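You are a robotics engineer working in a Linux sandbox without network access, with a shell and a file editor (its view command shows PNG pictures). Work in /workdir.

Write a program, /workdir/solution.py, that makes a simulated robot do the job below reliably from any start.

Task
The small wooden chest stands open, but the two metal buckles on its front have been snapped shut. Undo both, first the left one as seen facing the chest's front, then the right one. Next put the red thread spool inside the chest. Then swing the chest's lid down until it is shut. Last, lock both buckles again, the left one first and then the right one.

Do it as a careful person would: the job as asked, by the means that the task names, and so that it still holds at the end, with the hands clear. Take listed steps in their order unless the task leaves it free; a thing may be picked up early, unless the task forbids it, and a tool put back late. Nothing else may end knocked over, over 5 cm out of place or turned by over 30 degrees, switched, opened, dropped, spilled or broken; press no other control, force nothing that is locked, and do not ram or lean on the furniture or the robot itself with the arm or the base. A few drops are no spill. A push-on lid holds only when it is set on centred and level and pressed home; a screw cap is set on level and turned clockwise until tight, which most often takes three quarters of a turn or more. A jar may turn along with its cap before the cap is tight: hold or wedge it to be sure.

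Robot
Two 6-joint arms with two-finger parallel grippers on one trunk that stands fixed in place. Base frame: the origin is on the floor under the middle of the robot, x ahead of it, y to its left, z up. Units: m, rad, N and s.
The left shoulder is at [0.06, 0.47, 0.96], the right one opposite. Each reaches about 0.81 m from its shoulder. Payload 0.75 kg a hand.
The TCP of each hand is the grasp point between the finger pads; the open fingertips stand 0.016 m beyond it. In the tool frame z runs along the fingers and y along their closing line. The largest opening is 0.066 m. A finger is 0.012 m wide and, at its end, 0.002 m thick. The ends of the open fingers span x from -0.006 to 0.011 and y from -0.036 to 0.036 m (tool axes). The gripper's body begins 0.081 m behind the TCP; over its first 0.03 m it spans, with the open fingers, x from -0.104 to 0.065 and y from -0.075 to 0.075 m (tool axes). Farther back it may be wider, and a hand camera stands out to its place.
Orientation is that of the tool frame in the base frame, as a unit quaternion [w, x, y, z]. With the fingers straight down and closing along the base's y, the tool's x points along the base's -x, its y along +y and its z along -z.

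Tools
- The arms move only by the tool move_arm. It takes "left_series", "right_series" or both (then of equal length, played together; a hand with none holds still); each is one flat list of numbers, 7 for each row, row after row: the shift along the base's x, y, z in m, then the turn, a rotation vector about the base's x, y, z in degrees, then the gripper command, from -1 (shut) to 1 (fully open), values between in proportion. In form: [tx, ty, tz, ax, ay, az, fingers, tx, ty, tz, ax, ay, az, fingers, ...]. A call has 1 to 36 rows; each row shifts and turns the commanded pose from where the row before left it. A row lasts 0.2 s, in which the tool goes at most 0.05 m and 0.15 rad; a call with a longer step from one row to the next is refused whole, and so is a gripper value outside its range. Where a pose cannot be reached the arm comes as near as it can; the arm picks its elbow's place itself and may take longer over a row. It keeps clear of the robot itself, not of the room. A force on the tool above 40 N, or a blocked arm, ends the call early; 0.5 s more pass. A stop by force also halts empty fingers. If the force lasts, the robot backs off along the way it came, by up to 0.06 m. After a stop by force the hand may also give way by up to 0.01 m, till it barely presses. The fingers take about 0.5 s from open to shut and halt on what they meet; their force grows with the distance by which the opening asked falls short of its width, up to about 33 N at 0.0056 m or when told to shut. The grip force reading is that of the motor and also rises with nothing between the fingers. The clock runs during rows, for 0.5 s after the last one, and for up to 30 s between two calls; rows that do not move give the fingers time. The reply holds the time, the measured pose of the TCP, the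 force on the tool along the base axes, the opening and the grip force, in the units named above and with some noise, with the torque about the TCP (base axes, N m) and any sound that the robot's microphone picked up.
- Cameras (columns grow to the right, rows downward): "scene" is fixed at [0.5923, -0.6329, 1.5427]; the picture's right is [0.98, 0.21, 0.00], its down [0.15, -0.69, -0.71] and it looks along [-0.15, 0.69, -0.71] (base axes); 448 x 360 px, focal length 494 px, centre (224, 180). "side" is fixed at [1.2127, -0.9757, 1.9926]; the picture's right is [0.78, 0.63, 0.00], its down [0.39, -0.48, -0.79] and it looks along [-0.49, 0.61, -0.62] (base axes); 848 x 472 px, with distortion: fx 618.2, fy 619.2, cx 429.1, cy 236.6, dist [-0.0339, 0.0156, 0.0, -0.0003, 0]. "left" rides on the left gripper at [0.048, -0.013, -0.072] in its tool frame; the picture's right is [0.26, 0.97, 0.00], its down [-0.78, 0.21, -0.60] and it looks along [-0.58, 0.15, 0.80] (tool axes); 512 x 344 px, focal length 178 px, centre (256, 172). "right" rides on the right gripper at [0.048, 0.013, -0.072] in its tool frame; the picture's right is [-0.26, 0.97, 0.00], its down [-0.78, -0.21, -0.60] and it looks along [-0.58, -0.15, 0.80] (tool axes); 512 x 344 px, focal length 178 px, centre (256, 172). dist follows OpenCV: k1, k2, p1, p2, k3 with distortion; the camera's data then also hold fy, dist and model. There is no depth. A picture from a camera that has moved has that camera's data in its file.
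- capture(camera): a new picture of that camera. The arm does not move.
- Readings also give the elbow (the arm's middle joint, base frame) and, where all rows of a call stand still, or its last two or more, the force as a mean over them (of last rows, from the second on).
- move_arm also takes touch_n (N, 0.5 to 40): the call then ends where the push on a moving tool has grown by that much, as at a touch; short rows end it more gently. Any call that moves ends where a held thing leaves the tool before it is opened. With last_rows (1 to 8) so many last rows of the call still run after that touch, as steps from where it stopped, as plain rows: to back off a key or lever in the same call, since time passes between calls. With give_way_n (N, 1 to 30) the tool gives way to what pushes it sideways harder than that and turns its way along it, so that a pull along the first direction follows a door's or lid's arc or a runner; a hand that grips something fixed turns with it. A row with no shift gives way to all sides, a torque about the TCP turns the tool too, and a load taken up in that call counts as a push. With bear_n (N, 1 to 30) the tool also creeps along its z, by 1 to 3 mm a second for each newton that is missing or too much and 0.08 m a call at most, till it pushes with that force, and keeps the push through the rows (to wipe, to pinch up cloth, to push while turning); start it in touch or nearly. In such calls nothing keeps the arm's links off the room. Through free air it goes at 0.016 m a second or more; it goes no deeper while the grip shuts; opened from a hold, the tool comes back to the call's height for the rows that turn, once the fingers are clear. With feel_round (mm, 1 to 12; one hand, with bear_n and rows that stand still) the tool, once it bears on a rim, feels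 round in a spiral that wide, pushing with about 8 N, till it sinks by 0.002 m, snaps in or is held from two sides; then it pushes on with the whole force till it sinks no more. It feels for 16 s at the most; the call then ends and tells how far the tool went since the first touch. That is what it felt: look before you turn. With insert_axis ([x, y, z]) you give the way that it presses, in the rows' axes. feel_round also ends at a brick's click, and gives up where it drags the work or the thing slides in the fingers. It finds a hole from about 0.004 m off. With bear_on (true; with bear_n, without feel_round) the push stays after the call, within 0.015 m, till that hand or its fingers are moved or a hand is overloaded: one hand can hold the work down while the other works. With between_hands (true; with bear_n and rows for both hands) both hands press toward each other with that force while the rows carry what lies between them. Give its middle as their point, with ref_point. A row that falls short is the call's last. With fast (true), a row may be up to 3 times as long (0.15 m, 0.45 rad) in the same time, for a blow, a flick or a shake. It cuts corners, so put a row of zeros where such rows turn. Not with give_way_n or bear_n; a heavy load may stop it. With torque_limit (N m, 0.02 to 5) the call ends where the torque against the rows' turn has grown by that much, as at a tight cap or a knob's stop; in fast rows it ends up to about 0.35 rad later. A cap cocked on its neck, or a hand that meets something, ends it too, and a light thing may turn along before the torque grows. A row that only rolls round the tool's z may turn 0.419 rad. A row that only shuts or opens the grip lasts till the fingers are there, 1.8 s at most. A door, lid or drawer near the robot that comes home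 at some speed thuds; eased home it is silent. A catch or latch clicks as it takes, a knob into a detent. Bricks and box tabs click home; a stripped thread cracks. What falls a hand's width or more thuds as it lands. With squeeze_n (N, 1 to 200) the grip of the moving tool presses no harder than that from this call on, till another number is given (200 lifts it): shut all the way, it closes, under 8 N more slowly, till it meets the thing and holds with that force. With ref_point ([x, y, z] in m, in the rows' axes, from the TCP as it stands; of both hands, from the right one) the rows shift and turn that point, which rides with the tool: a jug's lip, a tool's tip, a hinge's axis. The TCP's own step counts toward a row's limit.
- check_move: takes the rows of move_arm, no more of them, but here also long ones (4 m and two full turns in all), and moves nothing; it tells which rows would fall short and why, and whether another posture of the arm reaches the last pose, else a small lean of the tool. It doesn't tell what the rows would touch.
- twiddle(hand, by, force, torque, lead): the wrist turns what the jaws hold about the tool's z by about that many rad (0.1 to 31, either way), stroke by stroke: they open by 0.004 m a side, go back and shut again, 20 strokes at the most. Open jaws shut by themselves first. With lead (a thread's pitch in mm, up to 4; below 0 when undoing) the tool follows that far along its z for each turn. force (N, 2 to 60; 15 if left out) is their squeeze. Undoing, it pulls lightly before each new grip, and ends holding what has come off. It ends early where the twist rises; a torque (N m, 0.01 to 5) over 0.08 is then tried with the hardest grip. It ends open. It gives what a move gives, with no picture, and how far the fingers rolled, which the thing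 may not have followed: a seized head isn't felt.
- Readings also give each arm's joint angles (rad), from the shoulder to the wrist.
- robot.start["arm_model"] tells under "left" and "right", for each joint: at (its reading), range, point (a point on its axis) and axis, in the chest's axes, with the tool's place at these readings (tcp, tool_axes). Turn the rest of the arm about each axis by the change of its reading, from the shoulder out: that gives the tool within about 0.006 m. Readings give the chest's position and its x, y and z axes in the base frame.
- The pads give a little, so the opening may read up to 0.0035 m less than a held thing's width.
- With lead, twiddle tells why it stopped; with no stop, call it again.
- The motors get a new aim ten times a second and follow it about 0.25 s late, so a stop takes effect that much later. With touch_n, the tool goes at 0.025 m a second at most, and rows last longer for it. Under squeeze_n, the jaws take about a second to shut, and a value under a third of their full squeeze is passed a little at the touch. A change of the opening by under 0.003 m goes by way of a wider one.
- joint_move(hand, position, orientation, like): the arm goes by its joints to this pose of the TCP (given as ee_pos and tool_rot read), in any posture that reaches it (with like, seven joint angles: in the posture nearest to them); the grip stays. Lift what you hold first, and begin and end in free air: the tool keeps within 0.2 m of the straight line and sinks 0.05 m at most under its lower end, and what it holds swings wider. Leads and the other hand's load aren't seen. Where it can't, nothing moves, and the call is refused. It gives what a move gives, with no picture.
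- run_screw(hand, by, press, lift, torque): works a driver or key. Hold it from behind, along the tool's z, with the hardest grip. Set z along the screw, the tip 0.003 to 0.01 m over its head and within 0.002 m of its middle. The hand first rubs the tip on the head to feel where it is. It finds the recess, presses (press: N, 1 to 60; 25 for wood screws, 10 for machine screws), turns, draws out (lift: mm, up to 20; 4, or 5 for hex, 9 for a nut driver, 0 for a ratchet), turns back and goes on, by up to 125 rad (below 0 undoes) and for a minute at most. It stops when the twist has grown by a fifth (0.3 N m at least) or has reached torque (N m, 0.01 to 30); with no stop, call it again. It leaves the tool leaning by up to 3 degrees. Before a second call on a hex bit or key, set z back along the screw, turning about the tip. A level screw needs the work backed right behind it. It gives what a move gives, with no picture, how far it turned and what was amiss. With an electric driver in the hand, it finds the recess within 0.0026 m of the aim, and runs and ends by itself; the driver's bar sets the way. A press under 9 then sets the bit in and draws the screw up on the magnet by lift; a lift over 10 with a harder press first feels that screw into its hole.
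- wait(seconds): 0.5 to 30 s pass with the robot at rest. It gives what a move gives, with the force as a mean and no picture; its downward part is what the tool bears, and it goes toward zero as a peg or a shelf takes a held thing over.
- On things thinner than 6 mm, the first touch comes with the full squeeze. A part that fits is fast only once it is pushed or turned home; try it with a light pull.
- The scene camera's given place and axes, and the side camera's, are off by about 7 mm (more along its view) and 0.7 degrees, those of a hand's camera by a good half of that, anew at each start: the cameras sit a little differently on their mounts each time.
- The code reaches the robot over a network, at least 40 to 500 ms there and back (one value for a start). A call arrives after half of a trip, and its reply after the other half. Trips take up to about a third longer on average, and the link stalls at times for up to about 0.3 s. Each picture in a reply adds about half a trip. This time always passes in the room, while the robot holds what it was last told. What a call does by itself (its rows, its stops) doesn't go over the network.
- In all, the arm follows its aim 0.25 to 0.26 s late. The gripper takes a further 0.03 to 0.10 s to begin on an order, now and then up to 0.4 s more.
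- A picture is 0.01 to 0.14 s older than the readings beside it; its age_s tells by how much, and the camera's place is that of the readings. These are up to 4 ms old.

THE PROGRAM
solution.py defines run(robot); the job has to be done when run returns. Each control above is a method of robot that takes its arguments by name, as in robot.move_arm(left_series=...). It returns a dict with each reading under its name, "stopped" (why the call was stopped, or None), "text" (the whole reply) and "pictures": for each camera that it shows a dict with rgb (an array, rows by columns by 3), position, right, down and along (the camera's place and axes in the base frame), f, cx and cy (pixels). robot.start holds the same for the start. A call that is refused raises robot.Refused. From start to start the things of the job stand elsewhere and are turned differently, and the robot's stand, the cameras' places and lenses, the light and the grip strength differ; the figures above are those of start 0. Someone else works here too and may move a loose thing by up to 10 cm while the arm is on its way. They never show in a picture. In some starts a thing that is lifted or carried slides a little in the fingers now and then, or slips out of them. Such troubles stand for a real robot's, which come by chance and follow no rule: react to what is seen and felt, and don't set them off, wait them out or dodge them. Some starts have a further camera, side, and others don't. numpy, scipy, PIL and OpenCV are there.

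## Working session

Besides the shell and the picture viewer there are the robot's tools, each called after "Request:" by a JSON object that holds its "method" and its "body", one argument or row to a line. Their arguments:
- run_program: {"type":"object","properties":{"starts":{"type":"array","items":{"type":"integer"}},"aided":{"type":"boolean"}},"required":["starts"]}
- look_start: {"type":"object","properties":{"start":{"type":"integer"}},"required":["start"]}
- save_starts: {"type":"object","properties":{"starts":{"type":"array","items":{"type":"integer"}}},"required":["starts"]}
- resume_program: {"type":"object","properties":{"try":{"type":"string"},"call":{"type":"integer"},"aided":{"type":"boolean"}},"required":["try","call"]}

Start 0 reads:
time_s: 0.0
left_ee_pos: [0.3005, 0.4704, 1.1583]
left_tool_rot: [-0.003, 0.001, 1.0, 0.0]
left_wrist_force: [-1.0, -1.6, 0.7]
left_torque: [0.0, 0.03, -0.04]
left_finger_gap: 0.0657
left_grasp_force: 0.0
left_joint angles: [-0.002, -0.337, 0.0, 1.583, 0.0, 1.901, -0.005]
left_elbow: [0.0159, 0.4676, 1.2627]
right_ee_pos: [0.2587, -0.1319, 1.1846]
right_tool_rot: [-0.003, -0.001, 1.0, -0.005]
right_wrist_force: [-0.8, -0.3, -1.1]
right_torque: [0.1, 0.03, 0.01]
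right_finger_gap: 0.0659
right_grasp_force: 0.0
right_joint angles: [1.04, 0.26, 0.0, 0.787, 0.0, 2.107, 1.038]
right_elbow: [0.1294, -0.354, 1.2316]
chest position: [-0.0001, 0.0, 0.96]
chest axes: [[1.0, 0.0, 0.0], [0.0, 1.0, 0.0], [0.0, 0.0, 1.0]]
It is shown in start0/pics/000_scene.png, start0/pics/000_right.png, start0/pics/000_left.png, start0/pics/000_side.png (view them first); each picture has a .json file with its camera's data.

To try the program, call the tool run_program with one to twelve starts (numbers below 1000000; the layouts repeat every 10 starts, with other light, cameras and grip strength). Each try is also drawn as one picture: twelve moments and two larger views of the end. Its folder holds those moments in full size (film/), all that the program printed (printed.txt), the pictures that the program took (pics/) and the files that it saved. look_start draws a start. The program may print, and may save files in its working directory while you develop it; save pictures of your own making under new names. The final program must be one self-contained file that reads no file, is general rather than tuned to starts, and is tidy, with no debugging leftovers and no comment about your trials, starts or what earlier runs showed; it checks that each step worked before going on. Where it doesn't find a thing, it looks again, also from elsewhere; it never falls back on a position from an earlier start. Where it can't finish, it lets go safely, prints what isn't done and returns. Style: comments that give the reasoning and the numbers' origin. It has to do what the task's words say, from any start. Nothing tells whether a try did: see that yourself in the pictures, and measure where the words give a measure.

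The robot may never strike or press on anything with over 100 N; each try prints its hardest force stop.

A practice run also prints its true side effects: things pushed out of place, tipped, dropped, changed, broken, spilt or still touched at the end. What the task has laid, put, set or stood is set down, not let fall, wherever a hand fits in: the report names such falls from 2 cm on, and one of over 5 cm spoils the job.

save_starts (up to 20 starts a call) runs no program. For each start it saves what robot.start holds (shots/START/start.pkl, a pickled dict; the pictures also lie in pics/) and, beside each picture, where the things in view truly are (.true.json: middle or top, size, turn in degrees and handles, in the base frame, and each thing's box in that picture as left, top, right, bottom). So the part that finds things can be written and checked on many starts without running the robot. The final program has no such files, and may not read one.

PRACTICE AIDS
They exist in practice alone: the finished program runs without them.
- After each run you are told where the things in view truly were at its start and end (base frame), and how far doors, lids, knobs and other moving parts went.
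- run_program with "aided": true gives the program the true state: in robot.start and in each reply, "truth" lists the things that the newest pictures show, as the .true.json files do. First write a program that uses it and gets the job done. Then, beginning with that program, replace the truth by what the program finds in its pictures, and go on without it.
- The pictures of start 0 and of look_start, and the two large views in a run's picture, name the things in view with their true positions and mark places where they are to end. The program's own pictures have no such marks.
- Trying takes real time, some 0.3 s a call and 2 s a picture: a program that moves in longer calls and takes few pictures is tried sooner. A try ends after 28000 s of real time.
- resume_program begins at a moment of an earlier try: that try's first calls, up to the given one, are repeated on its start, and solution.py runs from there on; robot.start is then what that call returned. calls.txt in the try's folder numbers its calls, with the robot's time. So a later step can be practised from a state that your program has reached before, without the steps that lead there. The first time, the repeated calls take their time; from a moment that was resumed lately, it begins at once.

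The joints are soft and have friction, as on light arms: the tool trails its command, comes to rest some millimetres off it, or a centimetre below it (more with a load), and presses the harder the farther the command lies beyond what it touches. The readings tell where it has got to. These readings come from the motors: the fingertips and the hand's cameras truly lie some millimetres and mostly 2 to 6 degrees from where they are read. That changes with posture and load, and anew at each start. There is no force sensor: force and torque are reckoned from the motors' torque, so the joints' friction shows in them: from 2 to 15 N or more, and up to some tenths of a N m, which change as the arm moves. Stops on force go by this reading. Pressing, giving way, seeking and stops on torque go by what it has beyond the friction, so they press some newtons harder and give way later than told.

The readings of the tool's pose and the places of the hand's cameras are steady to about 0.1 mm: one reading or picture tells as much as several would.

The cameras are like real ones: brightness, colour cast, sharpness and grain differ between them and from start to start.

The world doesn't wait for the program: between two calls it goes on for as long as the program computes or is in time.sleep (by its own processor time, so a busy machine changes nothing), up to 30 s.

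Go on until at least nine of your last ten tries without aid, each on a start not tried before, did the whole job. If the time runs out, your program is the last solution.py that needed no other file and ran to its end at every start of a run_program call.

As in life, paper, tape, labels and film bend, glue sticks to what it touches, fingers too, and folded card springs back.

```bash
cd /workdir; ls -laR . | head -50; cat start0/pics/*.json; nproc; free -g; python3 -V
```

```text
.:
total 16
drwxr-xr-x  4 agent agent 4096 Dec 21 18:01 .
drwxr-xr-x 22 root  root  4096 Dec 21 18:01 ..
drwxr-xr-x  2 agent agent 4096 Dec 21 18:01 pics
drwxr-xr-x  3 agent agent 4096 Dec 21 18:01 start0

./pics:
total 8
drwxr-xr-x 2 agent agent 4096 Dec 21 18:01 .
drwxr-xr-x 4 agent agent 4096 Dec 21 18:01 ..

./start0:
total 12
drwxr-xr-x 3 agent agent 4096 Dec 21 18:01 .
drwxr-xr-x 4 agent agent 4096 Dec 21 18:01 ..
drwxr-xr-x 2 agent agent 4096 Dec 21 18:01 pics

./start0/pics:
total 1276
drwxr-xr-x 2 agent agent   4096 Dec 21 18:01 .
drwxr-xr-x 3 agent agent   4096 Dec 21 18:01 ..
-rw-r--r-- 1 agent agent    196 Jan  1  1970 000_left.json
-rw-r--r-- 1 agent agent 256937 Jan  1  1970 000_left.png
-rw-r--r-- 1 agent agent    199 Jan  1  1970 000_right.json
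-rw-r--r-- 1 agent agent 247565 Jan  1  1970 000_right.png
-rw-r--r-- 1 agent agent    196 Jan  1  1970 000_scene.json
-rw-r--r-- 1 agent agent 254882 Jan  1  1970 000_scene.png
-rw-r--r-- 1 agent agent    273 Jan  1  1970 000_side.json
-rw-r--r-- 1 agent agent 515355 Jan  1  1970 000_side.png
{"position": [0.2531, 0.458, 1.2308], "right": [-0.2543, 0.9671, 0.0013], "down": [0.7789, 0.204, 0.5931], "along": [0.5733, 0.1519, -0.8051], "f": 177.5, "cx": 256.0, "cy": 172.0, "age_s": 0.025}{"position": [0.2108, -0.1176, 1.257], "right": [0.2549, 0.9669, -0.0109], "down": [0.7788, -0.1987, 0.595], "along": [0.5732, -0.1602, -0.8036], "f": 177.5, "cx": 256.0, "cy": 172.0, "age_s": 0.046}{"position": [0.5923, -0.6329, 1.5427], "right": [0.9775, 0.211, 0.0], "down": [0.1488, -0.6893, -0.709], "along": [-0.1496, 0.6931, -0.7052], "f": 494.5, "cx": 224.0, "cy": 180.0, "age_s": 0.111}{"position": [1.2127, -0.9757, 1.9926], "right": [0.7789, 0.6272, 0.0], "down": [0.3885, -0.4825, -0.785], "along": [-0.4923, 0.6114, -0.6195], "f": 618.2, "cx": 429.1, "cy": 236.6, "fy": 619.2, "dist": [-0.0339, 0.0156, 0.0, -0.0003, 0], "model": "radial", "age_s": 0.075}2
               total        used        free      shared  buff/cache   available
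Mem:               3           0           3           0           0           3
Swap:              0           0           0
Python 3.13.15
```

View /workdir/start0/pics/000_scene.png

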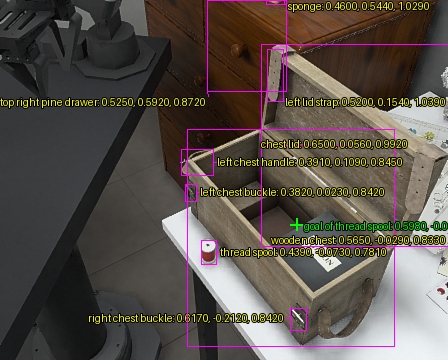

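View /workdir/start0/pics/000_right.png

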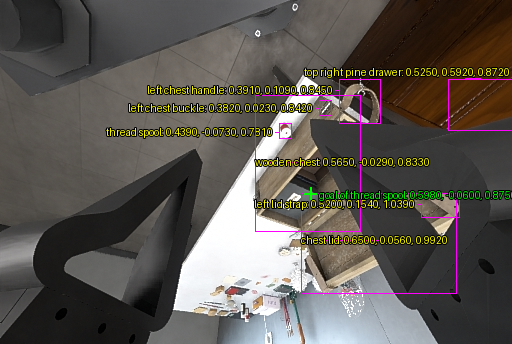

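View /workdir/start0/pics/000_left.png

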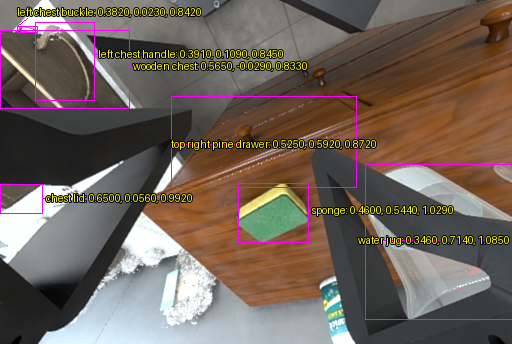

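View /workdir/start0/pics/000_side.png

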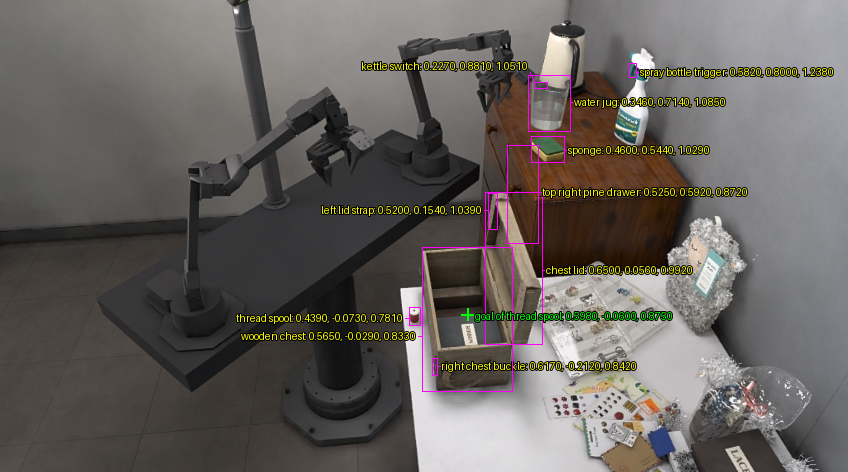

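Request:
{"method": "save_starts", "body": {
  "starts": [0,1,2,3,4,5,6,7,8,9,10,11,12,13,14,15,16,17,18,19]
}}

```text
shots/0: start.pkl, pics/000_scene.true.json, pics/000_right.true.json, pics/000_left.true.json, pics/000_side.true.json
shots/1: start.pkl, pics/000_scene.true.json, pics/000_right.true.json, pics/000_left.true.json, pics/000_side.true.json
shots/2: start.pkl, pics/000_scene.true.json, pics/000_right.true.json, pics/000_left.true.json, pics/000_side.true.json
shots/3: start.pkl, pics/000_scene.true.json, pics/000_right.true.json, pics/000_left.true.json, pics/000_side.true.json
shots/4: start.pkl, pics/000_scene.true.json, pics/000_right.true.json, pics/000_left.true.json, pics/000_side.true.json
shots/5: start.pkl, pics/000_scene.true.json, pics/000_right.true.json, pics/000_left.true.json, pics/000_side.true.json
shots/6: start.pkl, pics/000_scene.true.json, pics/000_right.true.json, pics/000_left.true.json, pics/000_side.true.json
shots/7: start.pkl, pics/000_scene.true.json, pics/000_right.true.json, pics/000_left.true.json, pics/000_side.true.json
shots/8: start.pkl, pics/000_scene.true.json, pics/000_right.true.json, pics/000_left.true.json, pics/000_side.true.json
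shots/9: start.pkl, pics/000_scene.true.json, pics/000_right.true.json, pics/000_left.true.json, pics/000_side.true.json
shots/10: start.pkl, pics/000_scene.true.json, pics/000_right.true.json, pics/000_left.true.json, pics/000_side.true.json
shots/11: start.pkl, pics/000_scene.true.json, pics/000_right.true.json, pics/000_left.true.json, pics/000_side.true.json
shots/12: start.pkl, pics/000_scene.true.json, pics/000_right.true.json, pics/000_left.true.json, pics/000_side.true.json
shots/13: start.pkl, pics/000_scene.true.json, pics/000_right.true.json, pics/000_left.true.json, pics/000_side.true.json
shots/14: start.pkl, pics/000_scene.true.json, pics/000_right.true.json, pics/000_left.true.json, pics/000_side.true.json
shots/15: start.pkl, pics/000_scene.true.json, pics/000_right.true.json, pics/000_left.true.json, pics/000_side.true.json
shots/16: start.pkl, pics/000_scene.true.json, pics/000_right.true.json, pics/000_left.true.json, pics/000_side.true.json
shots/17: start.pkl, pics/000_scene.true.json, pics/000_right.true.json, pics/000_left.true.json, pics/000_side.true.json
shots/18: start.pkl, pics/000_scene.true.json, pics/000_right.true.json, pics/000_left.true.json, pics/000_side.true.json
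shots/19: start.pkl, pics/000_scene.true.json, pics/000_right.true.json, pics/000_left.true.json, pics/000_side.true.json
```

```bash
cd /workdir; ls -la shots/0 shots/0/pics; cat shots/0/pics/000_scene.true.json; echo; cat shots/0/pics/000_side.true.json; python3 -c "
import pickle
s=pickle.load(open('shots/0/start.pkl','rb'))
for k,v in s.items():
    if k=='pictures':
        for c,p in v.items(): print(c,{a:(b if a!='rgb' else b.shape) for a,b in p.items()})
    else: print(k,':',v)
"; pip list 2>/dev/null
```

```text
shots/0:
total 2696
drwxr-xr-x  3 agent agent    4096 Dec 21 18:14 .
drwxr-xr-x 22 agent agent    4096 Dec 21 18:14 ..
drwxr-xr-x  2 agent agent    4096 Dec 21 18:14 pics
-rw-r--r--  1 agent agent 2746539 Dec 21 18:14 start.pkl

shots/0/pics:
total 1264
drwxr-xr-x 2 agent agent   4096 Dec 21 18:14 .
drwxr-xr-x 3 agent agent   4096 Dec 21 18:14 ..
-rw-r--r-- 1 agent agent    196 Jan  1  1970 000_left.json
-rw-r--r-- 1 agent agent 251670 Jan  1  1970 000_left.png
-rw-r--r-- 1 agent agent   2555 Jan  1  1970 000_left.true.json
-rw-r--r-- 1 agent agent    199 Jan  1  1970 000_right.json
-rw-r--r-- 1 agent agent 241443 Jan  1  1970 000_right.png
-rw-r--r-- 1 agent agent   2566 Jan  1  1970 000_right.true.json
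-rw-r--r-- 1 agent agent    196 Jan  1  1970 000_scene.json
-rw-r--r-- 1 agent agent 241537 Jan  1  1970 000_scene.png
-rw-r--r-- 1 agent agent   2618 Jan  1  1970 000_scene.true.json
-rw-r--r-- 1 agent agent    273 Jan  1  1970 000_side.json
-rw-r--r-- 1 agent agent 513146 Jan  1  1970 000_side.png
-rw-r--r-- 1 agent agent   2651 Jan  1  1970 000_side.true.json
{"time_s": 0.0, "things": [{"name": "left chest buckle", "centre": [0.382, 0.023, 0.842], "handles": [[0.381, 0.023, 0.846]], "moves": "turns", "axis": [-0.71, 0.71, 0.0], "pivot": [0.384, 0.025, 0.826], "now": 170.0, "shut_open": [170.0, 0.0], "box": [185, 184, 196, 201]}, {"name": "right chest buckle", "centre": [0.617, -0.212, 0.842], "handles": [[0.617, -0.213, 0.846]], "moves": "turns", "axis": [-0.71, 0.71, 0.0], "pivot": [0.619, -0.21, 0.826], "now": 170.0, "shut_open": [170.0, 0.0], "box": [290, 308, 306, 330]}, {"name": "thread spool", "centre": [0.439, -0.073, 0.781], "size": [0.028, 0.028, 0.043], "yaw": -19.0, "tilt": 0, "foot_top_z": [0.76, 0.803], "box": [201, 240, 216, 264]}, {"name": "wooden chest", "centre": [0.565, -0.029, 0.833], "size": [0.362, 0.177, 0.147], "yaw": -45.0, "tilt": 0, "foot_top_z": [0.76, 0.907], "box": [187, 129, 394, 346]}, {"name": "chest lid", "centre": [0.65, 0.056, 0.992], "handles": [[0.649, 0.056, 1.078]], "moves": "turns", "axis": [-0.71, 0.71, 0.0], "pivot": [0.627, 0.033, 0.907], "now": 95.0, "shut_open": [0.0, 95.0], "box": [261, 44, 448, 246]}, {"name": "sponge", "centre": [0.46, 0.544, 1.029], "corners": [[0.513, 0.548, 1.016], [0.436, 0.593, 1.016], [0.406, 0.541, 1.016], [0.483, 0.496, 1.016]], "top_z": 1.045, "box": [266, 0, 284, 4]}, {"name": "water jug", "centre": [0.346, 0.714, 1.085], "size": [0.173, 0.12, 0.145], "yaw": 155.0, "tilt": 0, "foot_top_z": [1.013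, 1.158], "handles": [[0.274, 0.748, 1.093]]}, {"name": "top right pine drawer", "centre": [0.525, 0.592, 0.872], "handles": [[0.394, 0.461, 0.899]], "moves": "slides", "axis": [-0.71, -0.71, 0.0], "now": 0.0, "shut_open": [0.0, 0.3], "box": [207, 0, 286, 91]}, {"name": "left lid strap", "centre": [0.52, 0.154, 1.039], "handles": [[0.519, 0.149, 1.004]], "moves": "turns", "axis": [0.71, -0.7, 0.1], "pivot": [0.52, 0.162, 1.085], "now": 88.0, "shut_open": [0.0, -100.0], "box": [267, 49, 283, 101]}, {"name": "kettle switch", "centre": [0.227, 0.881, 1.051], "handles": [[0.226, 0.876, 1.055]], "moves": "turns", "axis": [0.97, -0.26, 0.0], "pivot": [0.237, 0.919, 1.051], "now": 0.0, "shut_open": [0.0, 14.0]}, {"name": "left chest handle", "centre": [0.391, 0.109, 0.845], "handles": [[0.386, 0.13, 0.844]], "moves": "turns", "axis": [0.71, 0.71, 0.0], "pivot": [0.436, 0.101, 0.848], "now": -0.2, "shut_open": [-50.0, 78.0], "box": [181, 149, 213, 175]}, {"name": "spray bottle trigger", "centre": [0.582, 0.8, 1.238], "handles": [[0.576, 0.803, 1.233]], "moves": "turns", "axis": [-0.42, -0.91, 0.0], "pivot": [0.586, 0.799, 1.261], "now": -0.0, "shut_open": [0.0, 20.0]}]}
{"time_s": 0.0, "things": [{"name": "left chest buckle", "centre": [0.382, 0.023, 0.842], "handles": [[0.381, 0.023, 0.846]], "moves": "turns", "axis": [-0.71, 0.71, 0.0], "pivot": [0.384, 0.025, 0.826], "now": 170.0, "shut_open": [170.0, 0.0]}, {"name": "right chest buckle", "centre": [0.617, -0.212, 0.842], "handles": [[0.617, -0.213, 0.846]], "moves": "turns", "axis": [-0.71, 0.71, 0.0], "pivot": [0.619, -0.21, 0.826], "now": 170.0, "shut_open": [170.0, 0.0], "box": [432, 358, 437, 375]}, {"name": "thread spool", "centre": [0.439, -0.073, 0.781], "size": [0.028, 0.028, 0.043], "yaw": -19.0, "tilt": 0, "foot_top_z":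 [0.76, 0.803], "box": [409, 307, 420, 325]}, {"name": "wooden chest", "centre": [0.565, -0.029, 0.833], "size": [0.362, 0.177, 0.147], "yaw": -45.0, "tilt": 0, "foot_top_z": [0.76, 0.907], "box": [422, 247, 512, 391]}, {"name": "chest lid", "centre": [0.65, 0.056, 0.992], "handles": [[0.649, 0.056, 1.078]], "moves": "turns", "axis": [-0.71, 0.71, 0.0], "pivot": [0.627, 0.033, 0.907], "now": 95.0, "shut_open": [0.0, 95.0], "box": [485, 192, 542, 344]}, {"name": "sponge", "centre": [0.46, 0.544, 1.029], "corners": [[0.513, 0.548, 1.016], [0.436, 0.593, 1.016], [0.406, 0.541, 1.016], [0.483, 0.496, 1.016]], "top_z": 1.045, "box": [531, 136, 564, 162]}, {"name": "water jug", "centre": [0.346, 0.714, 1.085], "size": [0.173, 0.12, 0.145], "yaw": 155.0, "tilt": 0, "foot_top_z": [1.013, 1.158], "handles": [[0.274, 0.748, 1.093]], "box": [528, 75, 570, 131]}, {"name": "top right pine drawer", "centre": [0.525, 0.592, 0.872], "handles": [[0.394, 0.461, 0.899]], "moves": "slides", "axis": [-0.71, -0.71, 0.0], "now": 0.0, "shut_open": [0.0, 0.3], "box": [507, 145, 538, 243]}, {"name": "left lid strap", "centre": [0.52, 0.154, 1.039], "handles": [[0.519, 0.149, 1.004]], "moves": "turns", "axis": [0.71, -0.7, 0.1], "pivot": [0.52, 0.162, 1.085], "now": 88.0, "shut_open": [0.0, -100.0], "box": [488, 193, 497, 229]}, {"name": "kettle switch", "centre": [0.227, 0.881, 1.051], "handles": [[0.226, 0.876, 1.055]], "moves": "turns", "axis": [0.97, -0.26, 0.0], "pivot": [0.237, 0.919, 1.051], "now": 0.0, "shut_open": [0.0, 14.0], "box": [534, 82, 547, 88]}, {"name": "left chest handle", "centre": [0.391, 0.109, 0.845], "handles": [[0.386, 0.13, 0.844]], "moves": "turns", "axis": [0.71, 0.71, 0.0], "pivot": [0.436, 0.101, 0.848], "now": -0.2, "shut_open": [-50.0, 78.0]}, {"name": "spray bottle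 trigger", "centre": [0.582, 0.8, 1.238], "handles": [[0.576, 0.803, 1.233]], "moves": "turns", "axis": [-0.42, -0.91, 0.0], "pivot": [0.586, 0.799, 1.261], "now": -0.0, "shut_open": [0.0, 20.0], "box": [629, 63, 636, 77]}]}stopped : None
text : time_s: 0.0
left_ee_pos: [0.3005, 0.4704, 1.1583]
left_tool_rot: [-0.003, 0.001, 1.0, 0.0]
left_wrist_force: [-1.0, -1.6, 0.7]
left_torque: [0.0, 0.03, -0.04]
left_finger_gap: 0.0657
left_grasp_force: 0.0
left_joint angles: [-0.002, -0.337, 0.0, 1.583, 0.0, 1.901, -0.005]
left_elbow: [0.0159, 0.4676, 1.2627]
right_ee_pos: [0.2587, -0.1319, 1.1846]
right_tool_rot: [-0.003, -0.001, 1.0, -0.005]
right_wrist_force: [-0.8, -0.3, -1.1]
right_torque: [0.1, 0.03, 0.01]
right_finger_gap: 0.0659
right_grasp_force: 0.0
right_joint angles: [1.04, 0.26, 0.0, 0.787, 0.0, 2.107, 1.038]
right_elbow: [0.1294, -0.354, 1.2316]
chest position: [-0.0001, 0.0, 0.96]
chest axes: [[1.0, 0.0, 0.0], [0.0, 1.0, 0.0], [0.0, 0.0, 1.0]]
time_s : 0.0
left_ee_pos : [0.3005, 0.4704, 1.1583]
left_tool_rot : [-0.003, 0.001, 1.0, 0.0]
left_wrist_force : [-1.0, -1.6, 0.7]
left_torque : [0.0, 0.03, -0.04]
left_finger_gap : 0.0657
left_grasp_force : 0.0
left_joint angles : [-0.002, -0.337, 0.0, 1.583, 0.0, 1.901, -0.005]
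left_elbow : [0.0159, 0.4676, 1.2627]
right_ee_pos : [0.2587, -0.1319, 1.1846]
right_tool_rot : [-0.003, -0.001, 1.0, -0.005]
right_wrist_force : [-0.8, -0.3, -1.1]
right_torque : [0.1, 0.03, 0.01]
right_finger_gap : 0.0659
right_grasp_force : 0.0
right_joint angles : [1.04, 0.26, 0.0, 0.787, 0.0, 2.107, 1.038]
right_elbow : [0.1294, -0.354, 1.2316]
chest position : [-0.0001, 0.0, 0.96]
chest axes : [[1.0, 0.0, 0.0], [0.0, 1.0, 0.0], [0.0, 0.0, 1.0]]
scene {'position': array([ 0.5923, -0.6329,  1.5427]), 'right': array([0.9775, 0.211 , 0.    ]), 'down': array([ 0.1488, -0.6893, -0.709 ]), 'along': array([-0.1496,  0.6931, -0.7052]), 'f': 494.5, 'cx': 224.0, 'cy': 180.0, 'age_s': 0.111, 'rgb': (360, 448, 3)}
right {'position': array([ 0.2108, -0.1176,  1.257 ]), 'right': array([ 0.2549,  0.9669, -0.0109]), 'down': array([ 0.7788, -0.1987,  0.595 ]), 'along': array([ 0.5732, -0.1602, -0.8036]), 'f': 177.5, 'cx': 256.0, 'cy': 172.0, 'age_s': 0.046, 'rgb': (344, 512, 3)}
left {'position': array([0.2531, 0.458 , 1.2308]), 'right': array([-0.2543,  0.9671,  0.0013]), 'down': array([0.7789, 0.204 , 0.5931]), 'along': array([ 0.5733,  0.1519, -0.8051]), 'f': 177.5, 'cx': 256.0, 'cy': 172.0, 'age_s': 0.025, 'rgb': (344, 512, 3)}
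side {'position': array([ 1.2127, -0.9757,  1.9926]), 'right': array([0.7789, 0.6272, 0.    ]), 'down': array([ 0.3885, -0.4825, -0.785 ]), 'along': array([-0.4923,  0.6114, -0.6195]), 'f': 618.2, 'cx': 429.1, 'cy': 236.6, 'fy': 619.2, 'dist': array([-0.0339,  0.0156,  0.    , -0.0003,  0.    ]), 'model': 'radial', 'age_s': 0.075, 'rgb': (472, 848, 3)}
arm_model : {'left': {'at': [-0.00227, -0.33632, 0.0, 1.58371, 0.0007, 1.90049, -0.00471], 'range': [[-3.05433, 3.05433], [-1.81514, 1.22173], [0.0, 0.0], [0.03491, 3.10669], [-3.05433, 3.05433], [-1.8326, 2.19911], [-3.05433, 3.05433]], 'point': [[0.06, 0.47, -0.048], [0.06, 0.47, 0.0], [0.06, 0.47, 0.0], [0.0172, 0.4699, 0.3028], [0.2068, 0.4703, 0.3664], [0.3016, 0.4705, 0.3982], [0.301, 0.4705, 0.2934]], 'axis': [[0.0, 0.0, -1.0], [-0.0023, 1.0, 0.0], [0.0, 0.0, 0.0], [-0.0023, 1.0, 0.0], [-0.9482, -0.0021, -0.3178], [-0.002, 1.0, -0.0007], [0.0063, 0.0007, 1.0]], 'slides': [False, False, False, False, False, False, False], 'tcp': [0.3005, 0.4704, 0.1984], 'tool_axes': [[-1.0, 0.0019, 0.0055], [0.0019, 1.0, -0.0007], [-0.0055, -0.0007, -1.0]]}, 'right': {'at': [1.03934, 0.26058, 0.0, 0.78749, 0.00035, 2.10626, 1.03777], 'range': [[-3.05433, 3.05433], [-1.81514, 1.22173], [0.0, 0.0], [0.03491, 3.10669], [-3.05433, 3.05433], [-1.8326, 2.19911], [-3.05433, 3.05433]], 'point': [[0.06, -0.47, -0.0481], [0.06, -0.47, 0.0], [0.06, -0.47, 0.0], [0.1283, -0.3538, 0.2745], [0.2161, -0.2044, 0.3744], [0.26, -0.1297, 0.4243], [0.2593, -0.1308, 0.3196]], 'axis': [[0.0, 0.0, 1.0], [-0.8621, 0.5067, 0.0], [0.0, 0.0, 0.0], [-0.8621, 0.5067, 0.0], [0.4391, 0.747, 0.4993], [-0.8622, 0.5066, 0.0003], [-0.0067, -0.0108, -0.9999]], 'slides': [False, False, False, False, False, False, False], 'tcp': [0.2588, -0.1318, 0.2246], 'tool_axes': [[-1.0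, -0.0009, 0.0059], [-0.001, 0.9999, -0.0108], [-0.0059, -0.0108, -0.9999]]}}
```

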